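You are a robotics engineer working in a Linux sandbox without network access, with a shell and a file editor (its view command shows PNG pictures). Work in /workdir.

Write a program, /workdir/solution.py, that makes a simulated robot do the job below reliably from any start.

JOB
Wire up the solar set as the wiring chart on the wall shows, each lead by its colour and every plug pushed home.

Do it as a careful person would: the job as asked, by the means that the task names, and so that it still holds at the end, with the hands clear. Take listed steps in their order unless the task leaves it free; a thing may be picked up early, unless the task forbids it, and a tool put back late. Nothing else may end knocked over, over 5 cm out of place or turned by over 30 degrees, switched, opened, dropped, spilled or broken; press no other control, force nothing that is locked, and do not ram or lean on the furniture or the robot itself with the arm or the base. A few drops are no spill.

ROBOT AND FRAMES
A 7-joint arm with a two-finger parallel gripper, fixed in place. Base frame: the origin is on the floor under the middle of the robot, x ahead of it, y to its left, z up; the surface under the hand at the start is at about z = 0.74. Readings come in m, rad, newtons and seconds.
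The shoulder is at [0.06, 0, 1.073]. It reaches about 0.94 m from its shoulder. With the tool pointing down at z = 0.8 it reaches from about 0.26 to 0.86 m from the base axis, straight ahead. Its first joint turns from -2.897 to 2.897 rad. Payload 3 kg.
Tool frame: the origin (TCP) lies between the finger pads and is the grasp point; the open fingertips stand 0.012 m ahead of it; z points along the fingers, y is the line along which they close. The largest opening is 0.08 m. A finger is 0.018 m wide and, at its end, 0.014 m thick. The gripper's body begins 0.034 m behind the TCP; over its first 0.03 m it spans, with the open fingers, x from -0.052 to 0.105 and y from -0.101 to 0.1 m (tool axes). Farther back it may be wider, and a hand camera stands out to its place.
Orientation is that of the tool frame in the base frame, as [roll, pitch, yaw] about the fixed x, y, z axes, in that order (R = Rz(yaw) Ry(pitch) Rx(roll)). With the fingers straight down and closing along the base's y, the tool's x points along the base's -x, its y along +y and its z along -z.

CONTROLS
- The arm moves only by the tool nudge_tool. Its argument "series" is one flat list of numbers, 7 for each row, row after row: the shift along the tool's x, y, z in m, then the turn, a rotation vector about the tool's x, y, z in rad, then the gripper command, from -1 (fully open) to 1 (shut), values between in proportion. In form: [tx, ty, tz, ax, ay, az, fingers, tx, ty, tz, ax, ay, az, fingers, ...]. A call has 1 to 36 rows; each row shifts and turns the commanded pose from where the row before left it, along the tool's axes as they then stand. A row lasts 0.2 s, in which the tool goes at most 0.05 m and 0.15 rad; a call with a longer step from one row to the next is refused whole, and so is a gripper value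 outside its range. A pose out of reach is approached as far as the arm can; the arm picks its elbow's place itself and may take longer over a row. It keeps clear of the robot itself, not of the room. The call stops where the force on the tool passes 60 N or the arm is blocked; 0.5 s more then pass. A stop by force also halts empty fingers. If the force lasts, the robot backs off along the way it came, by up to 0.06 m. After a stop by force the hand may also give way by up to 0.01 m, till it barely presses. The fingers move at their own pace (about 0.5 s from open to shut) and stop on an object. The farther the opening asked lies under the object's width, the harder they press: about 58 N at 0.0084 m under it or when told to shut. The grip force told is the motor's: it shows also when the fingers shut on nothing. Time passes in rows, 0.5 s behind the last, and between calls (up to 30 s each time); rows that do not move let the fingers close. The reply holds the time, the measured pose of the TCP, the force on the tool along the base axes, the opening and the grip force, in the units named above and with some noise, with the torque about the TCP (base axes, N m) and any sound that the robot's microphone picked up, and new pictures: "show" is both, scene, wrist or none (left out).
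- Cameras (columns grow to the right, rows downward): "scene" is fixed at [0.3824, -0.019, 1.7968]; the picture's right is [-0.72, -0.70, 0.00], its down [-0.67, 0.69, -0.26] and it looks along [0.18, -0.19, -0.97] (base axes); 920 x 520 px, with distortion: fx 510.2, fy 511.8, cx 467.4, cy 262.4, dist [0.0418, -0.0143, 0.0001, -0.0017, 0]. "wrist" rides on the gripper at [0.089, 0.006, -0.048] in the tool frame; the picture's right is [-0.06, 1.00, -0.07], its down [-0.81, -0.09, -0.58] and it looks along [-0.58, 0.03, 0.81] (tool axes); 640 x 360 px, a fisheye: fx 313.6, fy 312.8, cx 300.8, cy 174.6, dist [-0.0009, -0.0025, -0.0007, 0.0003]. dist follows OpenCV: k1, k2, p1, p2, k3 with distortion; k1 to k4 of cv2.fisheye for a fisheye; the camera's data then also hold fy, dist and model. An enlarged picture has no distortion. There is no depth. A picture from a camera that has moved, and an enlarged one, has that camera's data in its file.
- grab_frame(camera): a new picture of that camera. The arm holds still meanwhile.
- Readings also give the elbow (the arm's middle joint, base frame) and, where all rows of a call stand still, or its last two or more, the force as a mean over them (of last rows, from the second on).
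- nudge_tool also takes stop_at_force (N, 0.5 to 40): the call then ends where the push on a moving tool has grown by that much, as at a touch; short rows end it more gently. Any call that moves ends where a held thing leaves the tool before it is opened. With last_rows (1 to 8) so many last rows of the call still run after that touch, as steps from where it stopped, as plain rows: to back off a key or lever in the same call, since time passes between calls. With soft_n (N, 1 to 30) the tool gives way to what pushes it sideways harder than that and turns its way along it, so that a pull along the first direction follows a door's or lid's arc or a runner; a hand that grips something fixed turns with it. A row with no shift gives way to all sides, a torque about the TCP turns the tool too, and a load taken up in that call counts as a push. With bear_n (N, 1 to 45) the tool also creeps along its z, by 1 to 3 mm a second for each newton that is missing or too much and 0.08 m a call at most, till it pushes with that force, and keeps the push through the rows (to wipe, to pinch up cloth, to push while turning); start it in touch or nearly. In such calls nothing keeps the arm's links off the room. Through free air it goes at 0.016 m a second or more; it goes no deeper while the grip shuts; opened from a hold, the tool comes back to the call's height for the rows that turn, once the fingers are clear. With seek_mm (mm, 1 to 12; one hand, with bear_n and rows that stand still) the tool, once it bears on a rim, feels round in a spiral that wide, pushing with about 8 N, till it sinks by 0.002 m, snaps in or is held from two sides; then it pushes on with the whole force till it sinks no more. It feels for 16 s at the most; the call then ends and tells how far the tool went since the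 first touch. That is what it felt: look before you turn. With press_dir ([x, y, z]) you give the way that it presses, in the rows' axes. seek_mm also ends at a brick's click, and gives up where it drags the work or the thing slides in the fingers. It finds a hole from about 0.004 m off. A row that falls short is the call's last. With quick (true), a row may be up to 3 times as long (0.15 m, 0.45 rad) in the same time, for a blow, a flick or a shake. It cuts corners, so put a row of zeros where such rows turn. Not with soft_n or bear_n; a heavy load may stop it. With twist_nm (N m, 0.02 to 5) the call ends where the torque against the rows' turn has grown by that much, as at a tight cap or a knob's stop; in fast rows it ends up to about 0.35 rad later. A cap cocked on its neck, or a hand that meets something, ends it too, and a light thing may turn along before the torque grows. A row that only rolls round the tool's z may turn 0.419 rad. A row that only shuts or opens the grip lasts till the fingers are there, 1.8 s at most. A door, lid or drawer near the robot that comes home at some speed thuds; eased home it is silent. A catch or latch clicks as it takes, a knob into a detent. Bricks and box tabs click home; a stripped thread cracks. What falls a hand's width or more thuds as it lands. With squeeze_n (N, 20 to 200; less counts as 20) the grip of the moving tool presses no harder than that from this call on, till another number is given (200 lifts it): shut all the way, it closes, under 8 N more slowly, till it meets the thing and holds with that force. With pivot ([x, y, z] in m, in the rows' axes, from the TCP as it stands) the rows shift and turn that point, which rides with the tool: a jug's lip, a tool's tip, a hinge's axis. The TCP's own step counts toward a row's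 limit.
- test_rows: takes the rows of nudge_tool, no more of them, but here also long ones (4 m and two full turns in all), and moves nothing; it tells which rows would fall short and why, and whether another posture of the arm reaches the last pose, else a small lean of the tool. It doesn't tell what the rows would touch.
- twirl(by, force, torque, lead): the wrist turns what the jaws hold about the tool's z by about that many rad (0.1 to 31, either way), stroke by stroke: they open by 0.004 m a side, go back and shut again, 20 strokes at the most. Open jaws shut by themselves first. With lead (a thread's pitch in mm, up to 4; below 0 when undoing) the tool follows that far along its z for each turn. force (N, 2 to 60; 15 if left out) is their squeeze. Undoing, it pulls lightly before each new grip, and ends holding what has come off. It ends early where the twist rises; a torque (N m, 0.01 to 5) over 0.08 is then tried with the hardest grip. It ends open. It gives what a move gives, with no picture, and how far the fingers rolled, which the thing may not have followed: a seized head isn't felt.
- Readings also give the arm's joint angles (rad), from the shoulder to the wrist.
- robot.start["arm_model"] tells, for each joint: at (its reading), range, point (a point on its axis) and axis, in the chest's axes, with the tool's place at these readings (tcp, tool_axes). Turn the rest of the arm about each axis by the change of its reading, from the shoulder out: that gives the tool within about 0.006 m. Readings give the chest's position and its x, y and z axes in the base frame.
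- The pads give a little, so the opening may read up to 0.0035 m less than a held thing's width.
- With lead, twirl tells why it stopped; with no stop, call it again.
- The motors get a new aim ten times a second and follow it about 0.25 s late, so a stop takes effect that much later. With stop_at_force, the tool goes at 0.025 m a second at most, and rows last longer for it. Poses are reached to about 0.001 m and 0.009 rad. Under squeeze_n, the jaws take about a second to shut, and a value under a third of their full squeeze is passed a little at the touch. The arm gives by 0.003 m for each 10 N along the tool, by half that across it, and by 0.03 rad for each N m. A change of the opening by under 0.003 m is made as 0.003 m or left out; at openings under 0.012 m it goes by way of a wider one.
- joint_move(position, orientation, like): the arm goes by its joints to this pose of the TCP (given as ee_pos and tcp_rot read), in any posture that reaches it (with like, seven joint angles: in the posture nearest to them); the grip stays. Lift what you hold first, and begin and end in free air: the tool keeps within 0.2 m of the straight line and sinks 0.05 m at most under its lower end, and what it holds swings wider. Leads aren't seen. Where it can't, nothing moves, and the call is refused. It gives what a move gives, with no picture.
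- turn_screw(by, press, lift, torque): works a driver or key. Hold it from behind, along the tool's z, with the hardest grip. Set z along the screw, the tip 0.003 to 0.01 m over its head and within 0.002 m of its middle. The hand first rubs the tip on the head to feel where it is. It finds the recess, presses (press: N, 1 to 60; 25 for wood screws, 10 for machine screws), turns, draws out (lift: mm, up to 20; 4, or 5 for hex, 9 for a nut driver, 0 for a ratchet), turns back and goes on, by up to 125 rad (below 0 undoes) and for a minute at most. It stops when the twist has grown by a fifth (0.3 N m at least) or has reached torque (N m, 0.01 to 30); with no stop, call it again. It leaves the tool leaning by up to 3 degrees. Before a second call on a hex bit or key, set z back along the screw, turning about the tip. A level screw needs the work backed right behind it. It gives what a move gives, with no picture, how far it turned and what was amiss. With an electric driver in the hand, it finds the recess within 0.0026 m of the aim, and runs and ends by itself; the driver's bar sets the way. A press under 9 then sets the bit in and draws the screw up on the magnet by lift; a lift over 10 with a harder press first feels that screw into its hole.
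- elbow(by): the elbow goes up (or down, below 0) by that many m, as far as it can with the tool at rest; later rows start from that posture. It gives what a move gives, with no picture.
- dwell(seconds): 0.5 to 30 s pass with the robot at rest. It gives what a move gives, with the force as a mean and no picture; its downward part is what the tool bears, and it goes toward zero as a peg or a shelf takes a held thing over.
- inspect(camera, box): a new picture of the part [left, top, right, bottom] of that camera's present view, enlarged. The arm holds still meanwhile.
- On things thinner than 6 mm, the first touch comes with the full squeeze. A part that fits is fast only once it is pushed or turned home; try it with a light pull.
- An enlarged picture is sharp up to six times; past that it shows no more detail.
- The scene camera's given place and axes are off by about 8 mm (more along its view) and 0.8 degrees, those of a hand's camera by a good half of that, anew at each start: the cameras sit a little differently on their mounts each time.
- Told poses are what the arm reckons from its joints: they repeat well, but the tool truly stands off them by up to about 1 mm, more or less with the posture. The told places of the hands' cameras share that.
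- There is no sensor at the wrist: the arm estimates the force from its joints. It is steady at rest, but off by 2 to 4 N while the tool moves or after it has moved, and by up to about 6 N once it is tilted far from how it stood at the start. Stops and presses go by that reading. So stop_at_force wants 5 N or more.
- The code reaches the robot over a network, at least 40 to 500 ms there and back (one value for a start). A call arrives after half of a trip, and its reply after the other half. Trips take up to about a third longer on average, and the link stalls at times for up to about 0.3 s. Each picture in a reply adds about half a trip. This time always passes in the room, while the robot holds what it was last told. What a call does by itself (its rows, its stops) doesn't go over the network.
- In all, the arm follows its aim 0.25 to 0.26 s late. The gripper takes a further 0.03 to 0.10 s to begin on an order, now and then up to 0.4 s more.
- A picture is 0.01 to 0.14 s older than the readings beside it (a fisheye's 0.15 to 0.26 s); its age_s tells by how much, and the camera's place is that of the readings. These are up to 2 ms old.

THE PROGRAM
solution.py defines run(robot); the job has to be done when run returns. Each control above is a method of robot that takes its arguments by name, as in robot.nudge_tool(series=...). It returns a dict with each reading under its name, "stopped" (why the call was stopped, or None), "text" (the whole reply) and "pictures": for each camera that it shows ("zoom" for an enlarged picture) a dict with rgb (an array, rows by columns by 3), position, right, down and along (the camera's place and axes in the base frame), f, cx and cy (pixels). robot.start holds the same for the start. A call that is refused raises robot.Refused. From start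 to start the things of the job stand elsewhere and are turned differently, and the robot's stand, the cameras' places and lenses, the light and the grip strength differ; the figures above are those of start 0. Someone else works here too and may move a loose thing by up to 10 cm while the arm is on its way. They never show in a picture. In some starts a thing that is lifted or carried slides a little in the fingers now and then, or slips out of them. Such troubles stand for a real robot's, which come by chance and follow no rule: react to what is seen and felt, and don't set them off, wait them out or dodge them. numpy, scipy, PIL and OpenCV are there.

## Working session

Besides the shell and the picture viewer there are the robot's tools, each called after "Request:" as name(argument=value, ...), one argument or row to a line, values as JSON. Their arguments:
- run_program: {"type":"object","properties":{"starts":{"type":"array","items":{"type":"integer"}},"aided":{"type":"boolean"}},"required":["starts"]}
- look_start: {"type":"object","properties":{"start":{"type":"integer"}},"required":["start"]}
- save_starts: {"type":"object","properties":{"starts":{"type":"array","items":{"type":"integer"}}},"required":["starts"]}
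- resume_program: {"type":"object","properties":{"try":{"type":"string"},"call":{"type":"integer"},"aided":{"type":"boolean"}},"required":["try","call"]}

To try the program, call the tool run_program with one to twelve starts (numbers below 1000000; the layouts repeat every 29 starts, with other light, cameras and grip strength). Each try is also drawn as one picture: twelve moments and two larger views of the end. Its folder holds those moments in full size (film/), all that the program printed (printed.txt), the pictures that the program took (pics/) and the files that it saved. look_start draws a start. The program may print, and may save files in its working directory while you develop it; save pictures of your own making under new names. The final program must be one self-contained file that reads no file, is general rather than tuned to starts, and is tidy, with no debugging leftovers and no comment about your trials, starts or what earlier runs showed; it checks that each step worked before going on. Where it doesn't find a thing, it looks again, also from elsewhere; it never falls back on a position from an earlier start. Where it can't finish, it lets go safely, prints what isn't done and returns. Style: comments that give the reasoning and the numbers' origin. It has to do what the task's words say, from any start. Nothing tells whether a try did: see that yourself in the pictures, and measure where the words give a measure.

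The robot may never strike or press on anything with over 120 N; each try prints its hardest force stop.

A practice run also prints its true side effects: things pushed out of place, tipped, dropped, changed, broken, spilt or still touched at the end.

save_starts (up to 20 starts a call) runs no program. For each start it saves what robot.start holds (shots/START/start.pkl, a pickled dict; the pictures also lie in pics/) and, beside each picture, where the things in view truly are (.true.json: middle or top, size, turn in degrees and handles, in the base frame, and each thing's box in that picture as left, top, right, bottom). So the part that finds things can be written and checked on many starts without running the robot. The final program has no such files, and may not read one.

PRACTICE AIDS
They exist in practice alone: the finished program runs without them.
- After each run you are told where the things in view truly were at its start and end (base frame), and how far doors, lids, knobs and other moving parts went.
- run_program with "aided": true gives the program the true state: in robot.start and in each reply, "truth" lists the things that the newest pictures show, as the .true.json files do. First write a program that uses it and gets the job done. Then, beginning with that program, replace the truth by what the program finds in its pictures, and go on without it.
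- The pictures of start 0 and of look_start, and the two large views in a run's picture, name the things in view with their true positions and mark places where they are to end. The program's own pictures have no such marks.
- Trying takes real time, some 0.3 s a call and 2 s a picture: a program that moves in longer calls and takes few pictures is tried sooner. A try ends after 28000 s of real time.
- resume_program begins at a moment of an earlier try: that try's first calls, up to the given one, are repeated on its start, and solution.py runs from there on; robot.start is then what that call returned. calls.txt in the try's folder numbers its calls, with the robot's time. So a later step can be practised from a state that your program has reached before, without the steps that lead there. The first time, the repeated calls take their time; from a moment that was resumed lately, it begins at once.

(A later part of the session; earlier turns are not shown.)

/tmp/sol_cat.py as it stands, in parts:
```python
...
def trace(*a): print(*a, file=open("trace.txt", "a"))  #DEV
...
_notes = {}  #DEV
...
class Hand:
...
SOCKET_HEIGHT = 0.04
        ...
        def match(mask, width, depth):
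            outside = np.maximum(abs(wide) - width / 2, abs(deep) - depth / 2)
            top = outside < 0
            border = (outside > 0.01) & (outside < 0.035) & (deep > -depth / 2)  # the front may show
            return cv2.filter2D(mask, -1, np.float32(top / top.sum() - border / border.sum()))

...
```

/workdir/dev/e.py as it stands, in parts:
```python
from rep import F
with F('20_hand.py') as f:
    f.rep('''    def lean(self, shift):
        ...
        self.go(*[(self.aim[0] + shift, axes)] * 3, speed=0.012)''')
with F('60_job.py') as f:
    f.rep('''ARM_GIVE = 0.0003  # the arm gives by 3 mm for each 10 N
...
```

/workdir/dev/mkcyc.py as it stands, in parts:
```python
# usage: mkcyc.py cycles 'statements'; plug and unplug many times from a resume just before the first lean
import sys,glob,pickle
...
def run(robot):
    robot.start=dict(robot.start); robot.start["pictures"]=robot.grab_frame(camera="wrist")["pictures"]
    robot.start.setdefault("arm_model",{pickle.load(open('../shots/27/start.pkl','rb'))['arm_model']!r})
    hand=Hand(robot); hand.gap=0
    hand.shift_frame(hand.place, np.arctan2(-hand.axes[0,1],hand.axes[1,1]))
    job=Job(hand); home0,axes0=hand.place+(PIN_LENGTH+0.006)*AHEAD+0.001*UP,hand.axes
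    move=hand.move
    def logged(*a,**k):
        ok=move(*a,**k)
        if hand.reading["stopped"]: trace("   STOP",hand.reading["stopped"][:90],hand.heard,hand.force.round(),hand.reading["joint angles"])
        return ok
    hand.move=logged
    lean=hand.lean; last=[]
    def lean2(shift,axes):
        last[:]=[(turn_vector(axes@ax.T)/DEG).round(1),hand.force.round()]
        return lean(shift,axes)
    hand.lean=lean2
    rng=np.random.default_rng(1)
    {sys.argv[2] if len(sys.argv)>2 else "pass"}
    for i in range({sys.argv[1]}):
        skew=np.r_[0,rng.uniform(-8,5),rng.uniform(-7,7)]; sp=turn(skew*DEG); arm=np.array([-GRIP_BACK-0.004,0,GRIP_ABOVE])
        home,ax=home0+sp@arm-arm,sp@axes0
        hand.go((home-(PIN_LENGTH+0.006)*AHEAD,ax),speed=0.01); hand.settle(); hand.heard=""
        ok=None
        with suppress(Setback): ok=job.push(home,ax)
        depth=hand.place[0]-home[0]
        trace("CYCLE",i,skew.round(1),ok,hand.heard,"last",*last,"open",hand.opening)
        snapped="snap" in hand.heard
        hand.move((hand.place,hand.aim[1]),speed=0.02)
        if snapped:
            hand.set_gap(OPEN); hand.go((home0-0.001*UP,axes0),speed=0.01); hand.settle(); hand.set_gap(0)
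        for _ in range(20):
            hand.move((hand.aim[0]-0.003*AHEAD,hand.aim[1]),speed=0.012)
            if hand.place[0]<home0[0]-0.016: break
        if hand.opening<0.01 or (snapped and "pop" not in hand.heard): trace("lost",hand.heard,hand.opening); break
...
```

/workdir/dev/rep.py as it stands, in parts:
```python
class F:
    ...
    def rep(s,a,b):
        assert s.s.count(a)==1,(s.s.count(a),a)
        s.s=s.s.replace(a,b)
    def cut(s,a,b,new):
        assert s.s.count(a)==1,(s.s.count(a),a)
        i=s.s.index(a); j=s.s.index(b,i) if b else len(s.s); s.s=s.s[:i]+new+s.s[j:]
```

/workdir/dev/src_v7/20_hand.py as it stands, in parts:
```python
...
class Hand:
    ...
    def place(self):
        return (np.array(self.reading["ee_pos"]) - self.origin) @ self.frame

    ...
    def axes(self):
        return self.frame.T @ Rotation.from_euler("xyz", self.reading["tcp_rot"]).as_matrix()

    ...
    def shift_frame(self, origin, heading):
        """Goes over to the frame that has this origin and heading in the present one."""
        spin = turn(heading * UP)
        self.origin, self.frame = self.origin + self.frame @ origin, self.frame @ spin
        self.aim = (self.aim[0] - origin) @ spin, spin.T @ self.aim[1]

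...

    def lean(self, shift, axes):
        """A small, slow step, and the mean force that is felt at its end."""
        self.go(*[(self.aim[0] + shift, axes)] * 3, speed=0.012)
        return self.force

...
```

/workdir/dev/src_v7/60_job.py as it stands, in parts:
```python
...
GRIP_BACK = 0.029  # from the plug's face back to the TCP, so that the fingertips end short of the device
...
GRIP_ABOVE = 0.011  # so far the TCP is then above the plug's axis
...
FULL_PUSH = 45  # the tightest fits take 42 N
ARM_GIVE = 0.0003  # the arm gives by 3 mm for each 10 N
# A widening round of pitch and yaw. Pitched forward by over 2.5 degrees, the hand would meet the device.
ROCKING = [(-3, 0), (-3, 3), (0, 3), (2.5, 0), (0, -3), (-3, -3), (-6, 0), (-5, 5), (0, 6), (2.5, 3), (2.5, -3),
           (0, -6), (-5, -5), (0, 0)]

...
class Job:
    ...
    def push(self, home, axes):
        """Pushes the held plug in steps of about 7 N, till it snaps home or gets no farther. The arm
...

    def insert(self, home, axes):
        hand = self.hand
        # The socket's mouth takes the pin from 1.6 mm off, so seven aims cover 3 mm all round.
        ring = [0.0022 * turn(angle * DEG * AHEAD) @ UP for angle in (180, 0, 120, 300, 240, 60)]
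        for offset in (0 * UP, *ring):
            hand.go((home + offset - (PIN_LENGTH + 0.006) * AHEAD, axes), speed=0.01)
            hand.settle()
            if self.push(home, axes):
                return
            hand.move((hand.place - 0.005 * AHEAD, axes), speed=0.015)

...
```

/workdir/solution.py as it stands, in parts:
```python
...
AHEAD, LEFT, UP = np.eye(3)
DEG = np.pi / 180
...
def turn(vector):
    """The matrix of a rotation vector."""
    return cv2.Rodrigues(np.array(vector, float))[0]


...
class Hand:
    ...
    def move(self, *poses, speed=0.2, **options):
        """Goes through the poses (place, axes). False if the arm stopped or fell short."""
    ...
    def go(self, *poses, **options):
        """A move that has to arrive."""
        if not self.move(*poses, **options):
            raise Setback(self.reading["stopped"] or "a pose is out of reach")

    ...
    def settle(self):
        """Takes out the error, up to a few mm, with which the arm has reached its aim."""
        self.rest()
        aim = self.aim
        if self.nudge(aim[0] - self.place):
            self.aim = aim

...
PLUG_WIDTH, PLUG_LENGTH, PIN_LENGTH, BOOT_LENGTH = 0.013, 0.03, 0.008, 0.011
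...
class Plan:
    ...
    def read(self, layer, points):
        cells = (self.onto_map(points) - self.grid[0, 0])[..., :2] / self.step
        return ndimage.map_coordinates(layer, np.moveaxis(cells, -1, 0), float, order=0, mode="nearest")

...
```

```bash
cd /workdir; cp dev/final_050.py solution.py; grep -v "^    push" runs/055_start1332/trace.txt | cut -c1-220
```

```text
CYCLE 0 [ 0.  -1.3  6.3] False  last [0. 0. 0.] [-21.   0.   2.] open 0.012
CYCLE 1 [ 0.  -6.1  6.3] True snap last [-0. -0. -3.] [-48.  -1.  -4.] open 0.012
CYCLE 2 [ 0.  -3.9 -1.1] True snap last [0. 0. 0.] [-26.   2.   1.] open 0.012
CYCLE 3 [ 0.   2.8 -1.3] True snap last [0. 0. 0.] [-32.   2.   0.] open 0.0118
CYCLE 4 [ 0.  -0.9 -6.6] True snap last [-0. -0.  3.] [-39.  -2.  -3.] open 0.012
CYCLE 5 [0.  1.8 0.5] True snap last [0. 0. 0.] [-38.  -2.   0.] open 0.012
CYCLE 6 [ 0.  -3.7  4. ] True snap last [0. 0. 0.] [-36.  -0.   0.] open 0.012
CYCLE 7 [ 0.  -4.1 -0.7] True snap last [0. 0. 0.] [-26.  -1.   0.] open 0.012
CYCLE 8 [ 0.  -6.3 -1.4] True snap last [0. 0. 0.] [-35.   1.   2.] open 0.012
CYCLE 9 [ 0.  -5.4 -3.3] True snap last [ 0. -0.  3.] [-45.   2.   1.] open 0.012
CYCLE 10 [ 0.   1.8 -3.1] True snap last [ 0. -3. -0.] [-49.  -2.  -1.] open 0.0118
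CYCLE 11 [ 0.  -1.7  6.7] True snap last [-0.  0. -3.] [-40.  -2.   0.] open 0.012
move: stopped in row 3: the force on the tool passed its limit at 64 N (the readings are from after the stop); the commanded pose is now the measured one [] [1.173, 0.593, -0.051, 2.152, 1.215, -0.091, -0.96]
   STOP stopped in row 3: the force on the tool passed its limit at 64 N (the readings are from af snap [-5. -3. -1.] [1.173, 0.593, -0.051, 2.152, 1.215, -0.091, -0.96]
CYCLE 12 [0.  4.5 3.1] None snap last [ 0. -0.  3.] [-42.   5.  -0.] open 0.012
CYCLE 13 [ 0.  -1.  -3.1] True snap last [0. 0. 0.] [-30.  -2.  -0.] open 0.012
CYCLE 14 [ 0.  -5.9  6.6] True snap last [-0. -0. -3.] [-46.   2.  -2.] open 0.012
CYCLE 15 [ 0.  -1.3 -5.4] True snap last [0. 0. 0.] [-39.  -1.   1.] open 0.0118
CYCLE 16 [0.  0.1 3.9] True snap last [0. 0. 0.] [-32.   1.  -1.] open 0.0118
move: stopped in row 3: the force on the tool passed its limit at 76 N (the readings are from after the stop); the commanded pose is now the measured one [] [1.175, 0.6, -0.052, 2.115, 1.379, -0.073, -1.136]
   STOP stopped in row 3: the force on the tool passed its limit at 76 N (the readings are from af snap [-54.  -4.  -8.] [1.175, 0.6, -0.052, 2.115, 1.379, -0.073, -1.136]
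CYCLE 17 [ 0.  -0.   5.8] None snap last [-0.   2.5  0. ] [-47.  -0.  -2.] open 0.012
CYCLE 18 [ 0.  -7.5  0.4] True snap last [0. 0. 0.] [-23.  -0.   0.] open 0.012
CYCLE 19 [ 0.  -2.  -6.1] True snap last [ 0. -5.  5.] [-41.   1.   1.] open 0.012
CYCLE 20 [0.  0.3 4.9] True snap last [0. 0. 0.] [-46.  -2.   1.] open 0.0118
CYCLE 21 [ 0.  -0.3 -3.4] True snap last [0. 0. 0.] [-29.  -0.   1.] open 0.012
CYCLE 22 [0.  2.9 0.1] True snap last [0. 0. 0.] [-37.   0.  -1.] open 0.012
CYCLE 23 [ 0.  -1.4  3.5] True snap last [ 0. -3.  0.] [-46.  -0.   0.] open 0.012
CYCLE 24 [ 0.  -6.1  4.5] True snap last [-0.   2.5  0. ] [-46.   2.  -2.] open 0.012
CYCLE 25 [0.  0.9 4. ] True snap last [ 0. -3. -0.] [-46.   0.  -3.] open 0.012
CYCLE 26 [ 0.  -5.5  4.2] True snap last [0. 0. 0.] [-38.   1.   1.] open 0.012
CYCLE 27 [ 0.  -5.5 -5.9] True snap last [ 0. -3.  3.] [-45.  -1.  -1.] open 0.012
move: stopped in row 3: the force on the tool passed its limit at 63 N (the readings are from after the stop); the commanded pose is now the measured one [] [1.025, 0.572, 0.066, 2.21, 0.93, -0.117, -0.792]
   STOP stopped in row 3: the force on the tool passed its limit at 63 N (the readings are from af  [-51.   1. -10.] [1.025, 0.572, 0.066, 2.21, 0.93, -0.117, -0.792]
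CYCLE 28 [0.  3.1 5.1] None  last [-0. -0.  3.] [-44.   4.  -1.] open 0.012
CYCLE 29 [ 0.   3.4 -0.4] True snap last [0. 0. 0.] [-27.  -0.  -2.] open 0.0118
CYCLE 30 [ 0.  -4.4 -6.9] True snap last [ 0. -3.  3.] [-44.  -0.  -3.] open 0.012
CYCLE 31 [0.  0.4 3.1] True snap last [0. 0. 0.] [-30.  -0.   1.] open 0.0118
CYCLE 32 [ 0.   2.9 -3.1] True snap last [0. 0. 0.] [-33.   1.  -1.] open 0.012
CYCLE 33 [ 0.  -5.2  2. ] True snap last [0. 0. 0.] [-20.  -0.  -1.] open 0.012
move: stopped in row 2: the force on the tool passed its limit at 60 N (the readings are from after the stop); the commanded pose is now the measured one [] [1.082, 0.583, 0.024, 2.168, 1.138, -0.089, -0.967]
   STOP stopped in row 2: the force on the tool passed its limit at 60 N (the readings are from af  [-3. -2.  1.] [1.082, 0.583, 0.024, 2.168, 1.138, -0.089, -0.967]
CYCLE 34 [0.  2.5 6.5] None  last [-0.   2.5 -0. ] [-45.  -1.  -3.] open 0.0122
CYCLE 35 [ 0.  -6.  -0.2] True snap last [ 0. -0.  3.] [-45.   1.   2.] open 0.012
CYCLE 36 [ 0.   3.6 -1.1] True snap last [0. 0. 0.] [-26.  -4.  -2.] open 0.0118
CYCLE 37 [ 0.  -0.3 -6.7] True snap last [ 0. -3.  3.] [-38.   1.   2.] open 0.012
move: stopped in row 3: the force on the tool passed its limit at 83 N (the readings are from after the stop); the commanded pose is now the measured one [] [1.168, 0.604, -0.042, 2.108, 1.405, -0.086, -1.176]
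   STOP stopped in row 3: the force on the tool passed its limit at 83 N (the readings are from af snap [-16.  -5. -19.] [1.168, 0.604, -0.042, 2.108, 1.405, -0.086, -1.176]
CYCLE 38 [0.  0.8 5.9] None snap last [-0.   2.5  0. ] [-42.   1.   2.] open 0.012
CYCLE 39 [0.  2.7 5.4] True snap last [ 0. -5. -5.] [-39.  -1.  -1.] open 0.012
```

```bash
cd /workdir/dev; python3 - <<'E'
from rep import F
with F('60_job.py') as f:
    f.rep('''# A widening round of pitch and yaw. Pitched forward by over 2.5 degrees, the hand would meet the device.
ROCKING = [(-3, 0), (-3, 3), (0, 3), (2.5, 0), (0, -3), (-3, -3), (-6, 0), (-5, 5), (0, 6), (2.5, 3), (2.5, -3),
           (0, -6), (-5, -5), (0, 0)]''','''# Pitch and yaw in degrees. The hand only leans back, as the block on its front is 5 mm from the device.
ROCKING = [(-2, 0), (-4, 0), (-4, 3), (-4, 0), (-4, -3), (-6, -2), (-7, 0), (-6, 2), (-4, 4), (-3, 6), (-3, 3),
           (-3, 0), (-3, -3), (-3, -6), (-3, -3)]''')
s=open('mkcyc.py').read()
s=s.replace("skew=np.r_[0,rng.uniform(-8,5),rng.uniform(-7,7)]","skew=np.r_[0,0,rng.uniform(2,7)*rng.choice([-1,1])]")
s=s.replace("hand.go((home0-0.001*UP,axes0),speed=0.01)","droop=rng.uniform(0,11); sp=turn(-droop*DEG*LEFT); trace('  droop',round(droop,1)); hand.go((home0-0.001*UP+sp@[0,0,.011]-[0,0,.011],sp@axes0),speed=0.01)")
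s=s.replace("home,ax=home0+sp@arm-arm,sp@axes0","home,ax=home0+sp@arm-arm+0.035*np.sin(droop*DEG)*UP-0.001*UP*(i>0),sp@axes0")
s=s.replace("rng=np.random.default_rng(1)","rng=np.random.default_rng(2); droop=0")
s=s.replace("ok=job.push(home,ax)","ok=job.insert(home,ax)").replace("hand.go((home-(PIN_LENGTH+0.006)*AHEAD,ax),speed=0.01); hand.settle(); ","")
s=s.replace("        if snapped:\n","        if not snapped:\n            hand.move((hand.place-0.006*AHEAD,ax),speed=0.012); sp=turn(-droop*DEG*LEFT)\n            with suppress(Setback): job.insert(home0-0.001*UP,sp@axes0)\n            snapped='snap' in hand.heard; hand.move((hand.place,hand.aim[1]),speed=0.02)\n        if snapped:\n")
open('mkcyc2.py','w').write(s)
E
python3 mkcyc2.py 45; tail -32 ../solution.py | cut -c1-220
```

```text
    def logged(*a,**k):
        ok=move(*a,**k)
        if hand.reading["stopped"]: trace("   STOP",hand.reading["stopped"][:90],hand.heard,hand.force.round(),hand.reading["joint angles"])
        return ok
    hand.move=logged
    lean=hand.lean; last=[]
    def lean2(shift,axes):
        last[:]=[(turn_vector(axes@ax.T)/DEG).round(1),hand.force.round()]
        return lean(shift,axes)
    hand.lean=lean2
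    rng=np.random.default_rng(2); droop=0
    pass
    for i in range(45):
        skew=np.r_[0,0,rng.uniform(2,7)*rng.choice([-1,1])]; sp=turn(skew*DEG); arm=np.array([-GRIP_BACK-0.004,0,GRIP_ABOVE])
        home,ax=home0+sp@arm-arm+0.035*np.sin(droop*DEG)*UP-0.001*UP*(i>0),sp@axes0
        hand.heard=""
        ok=None
        with suppress(Setback): ok=job.insert(home,ax)
        depth=hand.place[0]-home[0]
        trace("CYCLE",i,skew.round(1),ok,hand.heard,"last",*last,"open",hand.opening)
        snapped="snap" in hand.heard
        hand.move((hand.place,hand.aim[1]),speed=0.02)
        if not snapped:
            hand.move((hand.place-0.006*AHEAD,ax),speed=0.012); sp=turn(-droop*DEG*LEFT)
            with suppress(Setback): job.insert(home0-0.001*UP,sp@axes0)
            snapped='snap' in hand.heard; hand.move((hand.place,hand.aim[1]),speed=0.02)
        if snapped:
            hand.set_gap(OPEN); droop=rng.uniform(0,11); sp=turn(-droop*DEG*LEFT); trace('  droop',round(droop,1)); hand.go((home0-0.001*UP+sp@[0,0,.011]-[0,0,.011],sp@axes0),speed=0.01); hand.settle(); hand.set_gap(0)
        for _ in range(20):
            hand.move((hand.aim[0]-0.003*AHEAD,hand.aim[1]),speed=0.012)
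            if hand.place[0]<home0[0]-0.016: break
        if hand.opening<0.01 or (snapped and "pop" not in hand.heard): trace("lost",hand.heard,hand.opening); break
```

Request:
resume_program(
  try="050_start1332",
  call=295,
)

```text
start 1332: the program ran to its end; ended at 1407 s after 666 calls; force stops 11, the hardest at 192 N; side effects: none; picture: runs/056_start1332/film.png
truly, at the start (base frame, m): yellow lead middle [0.266, 0.352, 0.753]; yellow plug middle [0.138, 0.528, 0.756], turned -6.0 degrees; yellow plug middle [0.444, 0.426, 0.756], turned -11.0 degrees; red lead middle [0.521, 0.047, 0.748]; red plug middle [0.709, -0.025, 0.756], turned -65.0 degrees; red plug middle [0.559, 0.238, 0.756], turned -45.0 degrees; white lead middle [0.499, 0.222, 0.753]; white plug middle [0.536, 0.34, 0.756], turned -66.0 degrees; white plug middle [0.613, 0.172, 0.756], turned -66.0 degrees; green lead middle [0.33, 0.355, 0.754]; green plug middle [0.405, 0.233, 0.756], turned -119.0 degrees; green plug middle [0.412, 0.432, 0.756], turned -106.0 degrees
truly, at the end (base frame, m): yellow lead middle [0.307, 0.404, 0.764]; yellow plug middle [0.303, 0.599, 0.789], turned -45.0 degrees; yellow plug middle [0.487, 0.41, 0.789], turned -45.0 degrees; red lead middle [0.573, 0.145, 0.764]; red plug middle [0.764, 0.128, 0.79], turned -46.0 degrees; red plug middle [0.58, 0.317, 0.789], turned -45.0 degrees; white lead middle [0.376, 0.339, 0.759]; white plug middle [0.393, 0.46, 0.757], turned -58.0 degrees; white plug middle [0.499, 0.308, 0.756], turned -58.0 degrees; green lead middle [0.328, 0.353, 0.755]; green plug middle [0.403, 0.234, 0.756], turned -116.0 degrees; green plug middle [0.412, 0.432, 0.756], turned -103.0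 degrees; camping bowl middle [0.111, 0.746, 0.773], turned -78.0 degrees; camping cup middle [0.04, 0.662, 0.788], turned -6.0 degrees
```

```bash
cd /workdir; cp dev/final_050.py solution.py; grep -v "^    push" runs/056_start1332/trace.txt | cut -c1-200 | tr '\n' ' ' | sed 's/  droop/\n droop/g'
```

```text
CYCLE 0 [ 0.   0.  -3.3] None snap last [ 0. -4.  3.] [-41.  -0.  -2.] open 0.012 
 droop 9.0 CYCLE 1 [ 0.   0.  -2.5] None snap last [ 0. -7. -0.] [-46.  -1.   0.] open 0.0122 
 droop 6.6 CYCLE 2 [0.  0.  5.6] None  last [ 0. -3. -0.] [-45.  -3.   2.] open 0.012 move: stopped in row 3: the force on the tool passed its limit at 129 N (the readings are from after the stop); the commanded pose is now the measured one [] [1.15, 0.661, 0.031, 1.916, 1.957, -0.246,    STOP stopped in row 3: the force on the tool passed its limit at 129 N (the readings are from a  [-16.   1.   2.] [1.15, 0.661, 0.031, 1.916, 1.957, -0.246, -1.611] CYCLE 3 [ 0.   0.  -2.3] None  last [0. 0. 0.] [-17.  -1.  -8.] open 0.012 CYCLE 4 [ 0.   0.  -3.4] None  last [0. 0. 0.] [-2.  1. -0.] open 0.012 move: stopped in row 3: the force on the tool passed its limit at 160 N (the readings are from after the stop); the commanded pose is now the measured one [] [1.613, 0.721, -0.487, 2.009, 1.957, 0.03,    STOP stopped in row 3: the force on the tool passed its limit at 160 N (the readings are from a  [-34.  -6.  -8.] [1.613, 0.721, -0.487, 2.009, 1.957, 0.03, -1.461] CYCLE 5 [0.  0.  4.8] None  last [0. 0. 0.] [-17.  -2.  -4.] open 0.0122 move: stopped in row 3: the force on the tool passed its limit at 174 N (the readings are from after the stop); the commanded pose is now the measured one [] [1.335, 0.658, -0.176, 1.981, 1.848, -0.12    STOP stopped in row 3: the force on the tool passed its limit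 at 174 N (the readings are from a  [-46.  -5. -11.] [1.335, 0.658, -0.176, 1.981, 1.848, -0.127, -1.347] CYCLE 6 [0.  0.  2.8] None  last [0. 0. 0.] [-23.  -1.  -1.] open 0.0113 move: stopped in row 1: the force on the tool passed its limit at 90 N (the readings are from after the stop); the commanded pose is now the measured one [] [1.368, 0.654, -0.208, 1.97, 1.887, -0.11,     STOP stopped in row 1: the force on the tool passed its limit at 90 N (the readings are from af  [-54. -35. -12.] [1.368, 0.654, -0.208, 1.97, 1.887, -0.11, -1.429] CYCLE 7 [ 0.   0.  -5.3] None  last [0. 0. 0.] [-21.   0. -11.] open 0.0113 move: stopped in row 2: the force on the tool passed its limit at 123 N (the readings are from after the stop); the commanded pose is now the measured one [] [1.129, 0.675, 0.066, 1.894, 1.96, -0.293,    STOP stopped in row 2: the force on the tool passed its limit at 123 N (the readings are from a  [-5.  2.  3.] [1.129, 0.675, 0.066, 1.894, 1.96, -0.293, -1.566] move: stopped in row 3: the force on the tool passed its limit at 192 N (the readings are from after the stop); the commanded pose is now the measured one [] [1.033, 0.675, 0.166, 1.908, 1.881, -0.34,    STOP stopped in row 3: the force on the tool passed its limit at 192 N (the readings are from a  [-14.   5.   8.] [1.033, 0.675, 0.166, 1.908, 1.881, -0.34, -1.539] CYCLE 8 [ 0.   0.  -4.1] None  last [0. 0. 0.] [-14.  -1.  -4.] open 0.0113 move: stopped in row 3: the force on the tool passed its limit at 161 N (the readings are from after the stop); the commanded pose is now the measured one [] [1.709, 0.752, -0.634, 2.042, 2.096, 0.22,    STOP stopped in row 3: the force on the tool passed its limit at 161 N (the readings are from a  [-61. -10. -13.] [1.709, 0.752, -0.634, 2.042, 2.096, 0.22, -1.67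] CYCLE 9 [0.  0.  6.8] None  last [0. 0. 0.] [-21.  -3.  -3.] open 0.0113 CYCLE 10 [ 0.   0.  -5.4] None  last [0. 0. 0.] [-30.   1.  -4.] open 0.0113 move: stopped in row 3: the force on the tool passed its limit at 162 N (the readings are from after the stop); the commanded pose is now the measured one [] [1.33, 0.688, -0.134, 1.981, 1.719, -0.222    STOP stopped in row 3: the force on the tool passed its limit at 162 N (the readings are from a  [-81.  -6. -28.] [1.33, 0.688, -0.134, 1.981, 1.719, -0.222, -1.176] CYCLE 11 [ 0.   0.  -2.9] None  last [0. 0. 0.] [-27.  -1.  -4.] open 0.0113 move: stopped in row 3: the force on the tool passed its limit at 150 N (the readings are from after the stop); the commanded pose is now the measured one [] [1.477, 0.679, -0.351, 1.984, 2.011, -0.01    STOP stopped in row 3: the force on the tool passed its limit at 150 N (the readings are from a  [-3. -0.  2.] [1.477, 0.679, -0.351, 1.984, 2.011, -0.012, -1.532] CYCLE 12 [0.  0.  3.7] None  last [0. 0. 0.] [-21.  -4.  -8.] open 0.0113 move: stopped in row 3: the force on the tool passed its limit at 158 N (the readings are from after the stop); the commanded pose is now the measured one [] [1.454, 0.661, -0.354, 1.998, 2.054, 0.04,    STOP stopped in row 3: the force on the tool passed its limit at 158 N (the readings are from a  [-45.  -8. -13.] [1.454, 0.661, -0.354, 1.998, 2.054, 0.04, -1.669] CYCLE 13 [0.  0.  6.5] None  last [0. 0. 0.] [-17.  -4.  -7.] open 0.0111 move: stopped in row 3: the force on the tool passed its limit at 164 N (the readings are from after the stop); the commanded pose is now the measured one [] [1.052, 0.618, 0.106, 2.04, 1.538, -0.255,    STOP stopped in row 3: the force on the tool passed its limit at 164 N (the readings are from a  [-51.  12.  -5.]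 [1.052, 0.618, 0.106, 2.04, 1.538, -0.255, -1.244] CYCLE 14 [0.  0.  5.9] None  last [0. 0. 0.] [-33.  -0.  -6.] open 0.0111 move: stopped in row 1: the held thing left the tool; the commanded pose is now the measured one [] [1.133, 0.686, 0.03, 1.866, 2.1, -0.283, -1.682]    STOP stopped in row 1: the held thing left the tool; the commanded pose is now the measured one  [-2.  1. -1.] [1.133, 0.686, 0.03, 1.866, 2.1, -0.283, -1.682] CYCLE 15 [ 0.   0.  -6.6] None  last [0. 0. 0.] [-5.  2.  0.] open 0.0 lost  0.0 
```

```bash
cd /workdir; grep -v "^move" runs/056_start1332/trace.txt | cut -c1-520 | head -40; ls runs/056_start1332/film
```

```text
    push snap 45 [ 0.7 -1.8 -1.2] -9.7:0/1 -7.4:1/0 -6.9:4/1 -6.0:7/2 -5.7:9/1 -5.4:15/0 -4.8:21/0 -4.6:26/2 -4.0:28/1 -4.0:34/3 -3.9:35/1 -3.7:40/2 -3.7:40/0 -3.7:44/1 -3.7:44/1 -3.6:45/1 -2.5:43/1@1 -1.3:39/2@2 0.7:41/0@3
CYCLE 0 [ 0.   0.  -3.3] None snap last [ 0. -4.  3.] [-41.  -0.  -2.] open 0.012
  droop 9.0
    push rim [-6.1  0.3  0.7] -10.1:1/2 -8.7:0/2 -7.6:4/3 -7.0:7/2 -6.5:10/0 -6.3:15/1 -6.1:21/1 -6.1:26/1
    push snap 46 [ 1.2 -0.9 -5.6] -9.9:0/1 -7.7:1/1 -7.7:6/1 -6.4:9/1 -6.3:16/1 -6.3:20/1 -6.2:24/1 -5.9:29/1 -5.8:35/1 -5.1:38/2 -4.9:42/2 -4.9:44/1 -4.9:46/1 -3.4:41/2@1 -2.9:39/1@2 -1.1:42/0@3 -0.8:45/1@4 -0.3:44/3@5 -0.1:43/0@6 1.2:37/3@7
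CYCLE 1 [ 0.   0.  -2.5] None snap last [ 0. -7. -0.] [-46.  -1.   0.] open 0.0122
  droop 6.6
    push stuck 47 [ 9.1  0.9 17.7] -9.7:0/0 -8.3:-1/2 -7.4:3/3 -6.8:5/4 -6.6:7/3 -6.5:9/1 -6.3:12/2 -6.3:17/3 -6.2:17/1 -5.7:22/1 -5.0:31/2 -5.0:36/3 -4.9:35/1 -4.6:42/1 -4.4:45/2 -4.2:42/3@1 -4.2:43/2@2 -3.8:42/4@3 -3.2:43/3@4 -2.6:42/0@5 -2.5:43/1@6 -2.1:47/4@7 -1.4:44/2@8 -0.1:43/3@9 0.5:42/4@10 1.4:41/4@11 9.1:23/11@12
CYCLE 2 [0.  0.  5.6] None  last [ 0. -3. -0.] [-45.  -3.   2.] open 0.012
    push stuck 14 [6.2 0.3 0.7] -10.5:-1/0 -8.3:-1/1 -6.8:0/0 -4.7:0/2 -2.8:1/1 -0.4:0/0 1.0:0/0 3.5:0/0 5.2:1/0 5.2:5/1 5.4:12/1 6.2:14/1
   STOP stopped in row 3: the force on the tool passed its limit at 129 N (the readings are from a  [-16.   1.   2.] [1.15, 0.661, 0.031, 1.916, 1.957, -0.246, -1.611]
CYCLE 3 [ 0.   0.  -2.3] None  last [0. 0. 0.] [-17.  -1.  -8.] open 0.012
    push stuck 3 [ 6.4 -0.9 -0.2] -10.3:0/0 -8.2:0/1 -6.6:0/0 -4.5:1/1 -1.9:1/0 -0.8:0/1 1.7:0/0 3.1:-1/0 5.6:0/1 6.4:3/0
    push stuck 17 [6.2 5.6 8.6] -10.6:1/1 -8.1:2/2 -5.8:1/2 -4.5:0/2 -1.9:0/3 0.1:1/2 2.4:0/1 3.8:0/3 6.2:17/4
CYCLE 4 [ 0.   0.  -3.4] None  last [0. 0. 0.] [-2.  1. -0.] open 0.012
    push stuck 13 [ 6.2 -0.4  0. ] -10.7:0/2 -8.8:1/1 -6.6:0/1 -4.4:1/1 -3.0:-1/1 -1.0:1/1 1.2:0/1 3.2:0/1 4.9:0/1 5.9:2/1 5.9:7/1 6.2:13/2
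   STOP stopped in row 3: the force on the tool passed its limit at 160 N (the readings are from a  [-34.  -6.  -8.] [1.613, 0.721, -0.487, 2.009, 1.957, 0.03, -1.461]
CYCLE 5 [0.  0.  4.8] None  last [0. 0. 0.] [-17.  -2.  -4.] open 0.0122
    push stuck 1 [ 7.4  0.1 -0.2] -10.5:0/2 -8.6:0/3 -6.8:0/1 -4.9:0/1 -2.3:0/1 -1.1:0/1 1.3:1/2 3.5:0/1 5.2:0/2 7.4:0/2
   STOP stopped in row 3: the force on the tool passed its limit at 174 N (the readings are from a  [-46.  -5. -11.] [1.335, 0.658, -0.176, 1.981, 1.848, -0.127, -1.347]
CYCLE 6 [0.  0.  2.8] None  last [0. 0. 0.] [-23.  -1.  -1.] open 0.0113
   STOP stopped in row 1: the force on the tool passed its limit at 90 N (the readings are from af  [-54. -35. -12.] [1.368, 0.654, -0.208, 1.97, 1.887, -0.11, -1.429]
    push stuck 1 [ 7.4 -0.7 -0.2] -10.4:-1/1 -8.0:0/2 -6.4:0/0 -4.7:0/1 -2.5:0/1 -1.1:1/0 1.3:0/2 3.6:0/0 5.2:0/1 7.4:0/1
    push stuck 22 [6.1 5.7 1.3] -9.6:0/1 -7.5:0/2 -6.1:0/2 -4.1:0/2 -1.4:0/1 -0.0:-1/2 2.3:0/1 4.0:4/2 4.9:18/11 6.1:22/5
CYCLE 7 [ 0.   0.  -5.3] None  last [0. 0. 0.] [-21.   0. -11.] open 0.0113
   STOP stopped in row 2: the force on the tool passed its limit at 123 N (the readings are from a  [-5.  2.  3.] [1.129, 0.675, 0.066, 1.894, 1.96, -0.293, -1.566]
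    push stuck 1 [ 6.9 -0.8 -0.6] -10.5:0/1 -8.3:-2/0 -6.4:-1/0 -4.2:0/1 -2.9:0/0 -0.5:1/0 1.7:0/1 3.2:0/0 5.5:0/1 6.9:0/0
   STOP stopped in row 3: the force on the tool passed its limit at 192 N (the readings are from a  [-14.   5.   8.] [1.033, 0.675, 0.166, 1.908, 1.881, -0.34, -1.539]
CYCLE 8 [ 0.   0.  -4.1] None  last [0. 0. 0.] [-14.  -1.  -4.] open 0.0113
    push stuck 1 [ 7.4  0.3 -0.1] -10.1:0/1 -8.5:-1/1 -6.3:0/1 -3.9:0/1 -2.3:0/1 -0.4:0/2 1.1:0/1 3.3:0/3 5.2:0/2 7.4:1/2
   STOP stopped in row 3: the force on the tool passed its limit at 161 N (the readings are from a  [-61. -10. -13.] [1.709, 0.752, -0.634, 2.042, 2.096, 0.22, -1.67]
CYCLE 9 [0.  0.  6.8] None  last [0. 0. 0.] [-21.  -3.  -3.] open 0.0113
    push stuck 1 [ 6.6 -0.4 -0.6] -10.2:1/0 -8.9:0/0 -6.3:0/1 -4.5:0/1 -3.0:0/2 -0.8:0/1 1.4:0/1 2.8:0/2 5.4:-1/3 6.6:0/2
    push stuck 32 [6.2 1.4 0.2] -9.4:0/1 -8.0:0/1 -5.5:-2/2 -4.1:0/0 -1.7:-1/0 0.5:0/1 1.8:0/2 3.9:1/1 4.1:10/4 4.6:13/4 4.9:17/4 5.1:19/3 5.1:20/1 5.3:26/3 5.7:27/2 6.2:32/1
CYCLE 10 [ 0.   0.  -5.4] None  last [0. 0. 0.] [-30.   1.  -4.] open 0.0113
    push stuck 0 [7.3 0.1 0.4] -10.3:0/1 -8.0:0/0 -6.4:-1/1 -4.3:-2/0 -1.9:-1/1 -0.7:0/0 1.3:0/2 3.1:0/2 4.8:-1/0 7.3:0/1
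   STOP stopped in row 3: the force on the tool passed its limit at 162 N (the readings are from a  [-81.  -6. -28.] [1.33, 0.688, -0.134, 1.981, 1.719, -0.222, -1.176]
CYCLE 11 [ 0.   0.  -2.9] None  last [0. 0. 0.] [-27.  -1.  -4.] open 0.0113
    push stuck 1 [ 7.1  0.3 -0.2] -10.3:0/1 -8.1:-1/0 -6.7:-1/1 -4.4:0/1 -1.9:0/1 -0.8:0/1 1.6:0/2 3.5:0/0 4.7:1/0 7.1:-1/1
   STOP stopped in row 3: the force on the tool passed its limit at 150 N (the readings are from a  [-3. -0.  2.] [1.477, 0.679, -0.351, 1.984, 2.011, -0.012, -1.532]
00_517s.png
01_574s.png
02_637s.png
03_671s.png
04_746s.png
05_827s.png
06_917s.png
07_1017s.png
08_1129s.png
09_1189s.png
10_1319s.png
11_1407s.png
```

View /workdir/runs/056_start1332/film.png

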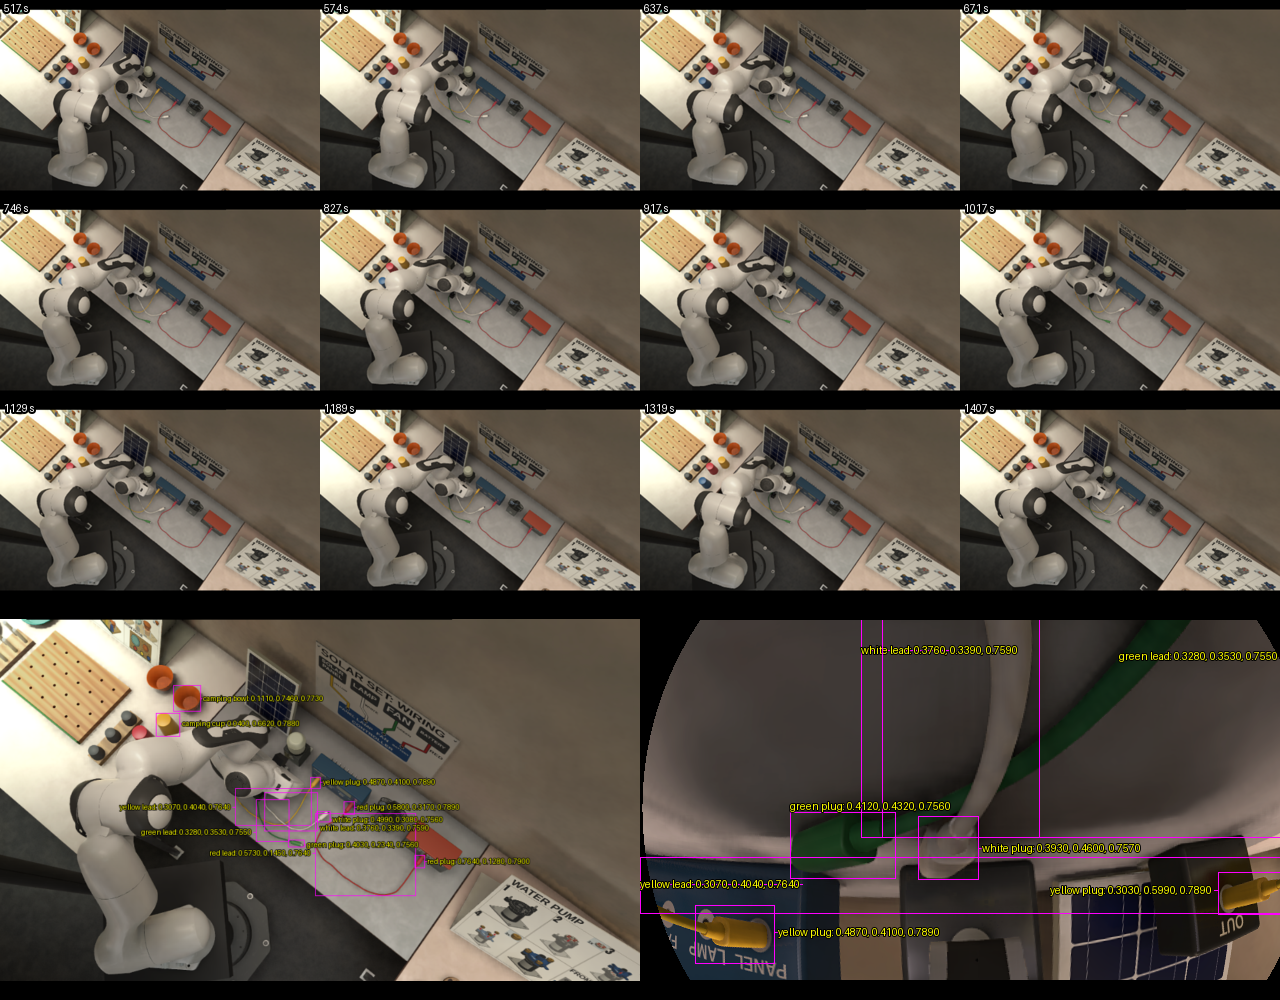

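```bash
cd /workdir/dev; python3 - <<'E'
import re,glob,numpy as np
D=[]
for f in glob.glob('../runs/04[13]_*/trace.txt')+glob.glob('../runs/037_*/trace.txt'):
    for l in open(f):
        m=re.match(r'    push snap (\d+) \[(.*?)\] (.*)',l)
        if m:
            log=[x.split('@')[0] for x in m[3].split()]
            D.append([int(m[1]),*map(float,m[2].split()),float(log[-2].split(':')[0]) if len(log)>1 else np.nan])
D=np.array(D); print(len(D))
for n,c in zip(['load','depth','y','z','depth before'],D.T): print(n,np.nanpercentile(c,[0,2,10,50,90,98,100]).round(1))
print('lunge',np.nanpercentile(D[:,1]-D[:,4],[0,2,10,50,90,98,100]).round(1),'side',np.percentile(np.hypot(D[:,2],D[:,3]),[50,90,98,100]).round(1))
E
grep -n "def push" -A32 src/60_job.py | head -5
```

```text
248
load [ 4.   6.9  8.7 18.  28.3 35.1 45. ]
depth [-1.3 -1.1 -0.4  0.7  1.5  2.   3.1]
y [-1.4 -0.9 -0.6 -0.   0.5  0.7  1.3]
z [-1.1 -0.7 -0.2  0.3  0.8  1.1  1.4]
depth before [-4.4 -4.  -3.1 -1.5 -0.5  0.4  1.9]
lunge [0.8 1.1 1.5 2.2 3.3 4.1 4.7] side [0.5 1.  1.3 1.7]
527:    def push(self, home, axes):
528-        """Pushes the held plug in steps of about 7 N, till it snaps home or gets no farther. The arm
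529-        also gives sideways under the load, which would jam the pin, so the aim yields to that force.
530-        A plug that withstands the full push sits askew in the fingers, and is rocked about its pin.
531-        False if the pin has only met the socket's rim."""
```

```bash
cd /workdir/dev; python3 - <<'E'
from rep import F
with F('60_job.py') as f:
    f.rep('''# Pitch and yaw in degrees. The hand only leans back, as the block on its front is 5 mm from the device.
ROCKING = [(-2, 0), (-4, 0), (-4, 3), (-4, 0), (-4, -3), (-6, -2), (-7, 0), (-6, 2), (-4, 4), (-3, 6), (-3, 3),
           (-3, 0), (-3, -3), (-3, -6), (-3, -3)]''','''BLOCK_EDGE = np.array([-0.052, 0, -0.046])  # the foremost part of the tilted hand, in tool axes
BLOCK_GAP = 0.0075  # kept between that edge and the device, since a plug that gives way jumps by up to 5 mm
ROCKING = np.array([(3, 0), (4, 3), (4, 0), (4, -3), (6, 0), (7, 0)]) * DEG  # lean and yaw; a pin jams 5 degrees askew''')
    f.cut('    def push(self, home, axes):','    def insert(self','''    def push(self, home, axes):
        """Pushes the held plug in steps of about 7 N, till it snaps home or gets no farther. The arm
        also gives sideways under the load, which would jam the pin, so the aim yields to that force.
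        The hand leans back about the pin as far as keeps its block clear. A plug that withstands the
        full push sits askew in the fingers, and is rocked. False if the pin has only met the rim."""
        hand = self.hand
        lever = np.array([-GRIP_BACK, 0, GRIP_ABOVE])  # from the socket to the TCP
        step, spin, lean = 0.002 * AHEAD, np.eye(3), 0.0
        unloaded = hand.creep(step * (hand.place[0] < home[0] - PIN_LENGTH), axes)
        touch, rocked = None, 0
        log = []  #DEV
        for _ in range(45):  # twice the steps to the full push and through the rocking
            if "snap" in hand.heard:
                break
            force = hand.creep(step, spin @ axes) - unloaded
            load, sideways = -force[0], force * [0, 1, 1]
            depth, *astray = hand.place - hand.axes @ axes.T @ lever - (home - lever)
            edge = hand.place + hand.axes @ BLOCK_EDGE
            log.append("%.1f:%d/%d" % (depth * 1000, load, np.linalg.norm(sideways)) + ("@%d" % rocked) * bool(rocked) + ("L%.0f" % (lean / DEG)) * bool(lean))  #DEV
            _notes["gap"] = min(-edge[0], _notes["gap"] if len(log) > 1 else 1)  #DEV
            # Half a pin past home or a pin aside, the plug has slid or swivelled in the fingers.
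            if depth > PIN_LENGTH / 2 or np.hypot(*astray) > PIN_LENGTH or rocked == len(ROCKING):
                break
            step, yaw = 0.002 * AHEAD, 0.0
            if load > 5 or touch is not None:
                touch = depth if touch is None else touch
                if load > 22 and depth < -0.55 * PIN_LENGTH and depth - touch < 0.001:
                    trace("    push rim", ((hand.place - home) * 1000).round(1), *log)  #DEV
                    return False
                advance = 0.002 if np.linalg.norm(sideways) < 3 and load < FULL_PUSH - 5 else 0.0007
                step = ARM_GIVE * sideways + advance * AHEAD * (load <= FULL_PUSH)
            lean += max(BLOCK_GAP + edge[0], 0) / (edge[2] - SOCKET_HEIGHT)
            if load > FULL_PUSH or rocked:
                lean, yaw = max(lean, ROCKING[rocked, 0]), ROCKING[rocked, 1]
                rocked += 1
            before, spin = spin, turn([0, -lean, yaw])
            step = step + (spin - before) @ lever
        trace("    push", hand.heard or "stuck", max([0] + [int(x.split(":")[1].split("/")[0]) for x in log]), ((hand.place - home) * 1000).round(1), *log, "gap=%.1f" % (_notes.get("gap", 0) * 1000))  #DEV
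        return True

''')
with F('20_hand.py') as f:
    f.rep('def lean(self, shift, axes):','def creep(self, shift, axes):')
s=open('mkcyc2.py').read()
s=s.replace("hand.lean","hand.creep")
s=s.replace("hand.shift_frame(hand.place, np.arctan2(-hand.axes[0,1],hand.axes[1,1]))","hand.shift_frame(hand.place, np.arctan2(-hand.axes[0,1],hand.axes[1,1])); hand.shift_frame(np.array([GRIP_BACK+PIN_LENGTH+0.006,0,-0.051]),0)")
s=s.replace("rng.uniform(2,7)*rng.choice([-1,1])","rng.uniform(0,6)*rng.choice([-1,1])").replace("droop=rng.uniform(0,11)","droop=max(rng.uniform(-5,10),0); slid=rng.uniform(-0.002,0.002)+droop*0.0002").replace("trace('  droop',round(droop,1))","trace('  droop',round(droop,1),round(slid*1000,1))").replace("hand.go((home0-0.001*UP+sp@","hand.go((home0+slid*AHEAD-0.001*UP+sp@")
s=s.replace("        if snapped:\n","        bad=0 if snapped else bad+1\n        if bad>3: break\n        if snapped:\n").replace("droop=0\n","droop=0; bad=0\n")
open('mkcyc2.py','w').write(s)
E
cat rep.py; grep -n "def insert" -B3 -A3 src/60_job.py; python3 mkcyc2.py 40
```

```text
class F:
    def __init__(s,f): s.f='/workdir/dev/src/'+f; s.s=open(s.f).read()
    def __enter__(s): return s
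    def __exit__(s,t,*a):
        if t is None: open(s.f,'w').write(s.s)
    def rep(s,a,b):
        assert s.s.count(a)==1,(s.s.count(a),a)
        s.s=s.s.replace(a,b)
    def cut(s,a,b,new):
        assert s.s.count(a)==1,(s.s.count(a),a)
        i=s.s.index(a); j=s.s.index(b,i) if b else len(s.s); s.s=s.s[:i]+new+s.s[j:]
564-        trace("    push", hand.heard or "stuck", max([0] + [int(x.split(":")[1].split("/")[0]) for x in log]), ((hand.place - home) * 1000).round(1), *log, "gap=%.1f" % (_notes.get("gap", 0) * 1000))  #DEV
565-        return True
566-
567:    def insert(self, home, axes):
568-        hand = self.hand
569-        # The socket's mouth takes the pin from 1.6 mm off, so seven aims cover 3 mm all round.
570-        ring = [0.0022 * turn(angle * DEG * AHEAD) @ UP for angle in (180, 0, 120, 300, 240, 60)]
```

Request:
resume_program(
  try="050_start1332",
  call=295,
)

```text
start 1332: the program ran to its end; ended at 2361 s after 1416 calls; force stops 0; side effects: solar white lead a is still touched; picture: runs/057_start1332/film.png
truly, at the start (base frame, m): yellow lead middle [0.266, 0.352, 0.753]; yellow plug middle [0.138, 0.528, 0.756], turned -6.0 degrees; yellow plug middle [0.444, 0.426, 0.756], turned -11.0 degrees; red lead middle [0.521, 0.047, 0.748]; red plug middle [0.709, -0.025, 0.756], turned -65.0 degrees; red plug middle [0.559, 0.238, 0.756], turned -45.0 degrees; white lead middle [0.499, 0.222, 0.753]; white plug middle [0.536, 0.34, 0.756], turned -66.0 degrees; white plug middle [0.613, 0.172, 0.756], turned -66.0 degrees; green lead middle [0.33, 0.355, 0.754]; green plug middle [0.405, 0.233, 0.756], turned -119.0 degrees; green plug middle [0.412, 0.432, 0.756], turned -106.0 degrees
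truly, at the end (base frame, m): yellow lead middle [0.307, 0.404, 0.765]; yellow plug middle [0.303, 0.599, 0.789], turned -45.0 degrees; yellow plug middle [0.487, 0.41, 0.789], turned -45.0 degrees; red lead middle [0.573, 0.145, 0.764]; red plug middle [0.764, 0.128, 0.79], turned -46.0 degrees; red plug middle [0.58, 0.317, 0.789], turned -45.0 degrees; white lead middle [0.378, 0.34, 0.772]; white plug middle [0.399, 0.478, 0.789], turned -46.0 degrees; white plug middle [0.494, 0.27, 0.756], turned -78.0 degrees; green lead middle [0.329, 0.354, 0.754]; green plug middle [0.403, 0.234, 0.756], turned -117.0 degrees; green plug middle [0.412, 0.433, 0.756], turned -105.0 degrees; camping bowl middle [0.111, 0.746, 0.773], turned -78.0 degrees; camping cup middle [0.04, 0.662, 0.788], turned -6.0 degrees
```

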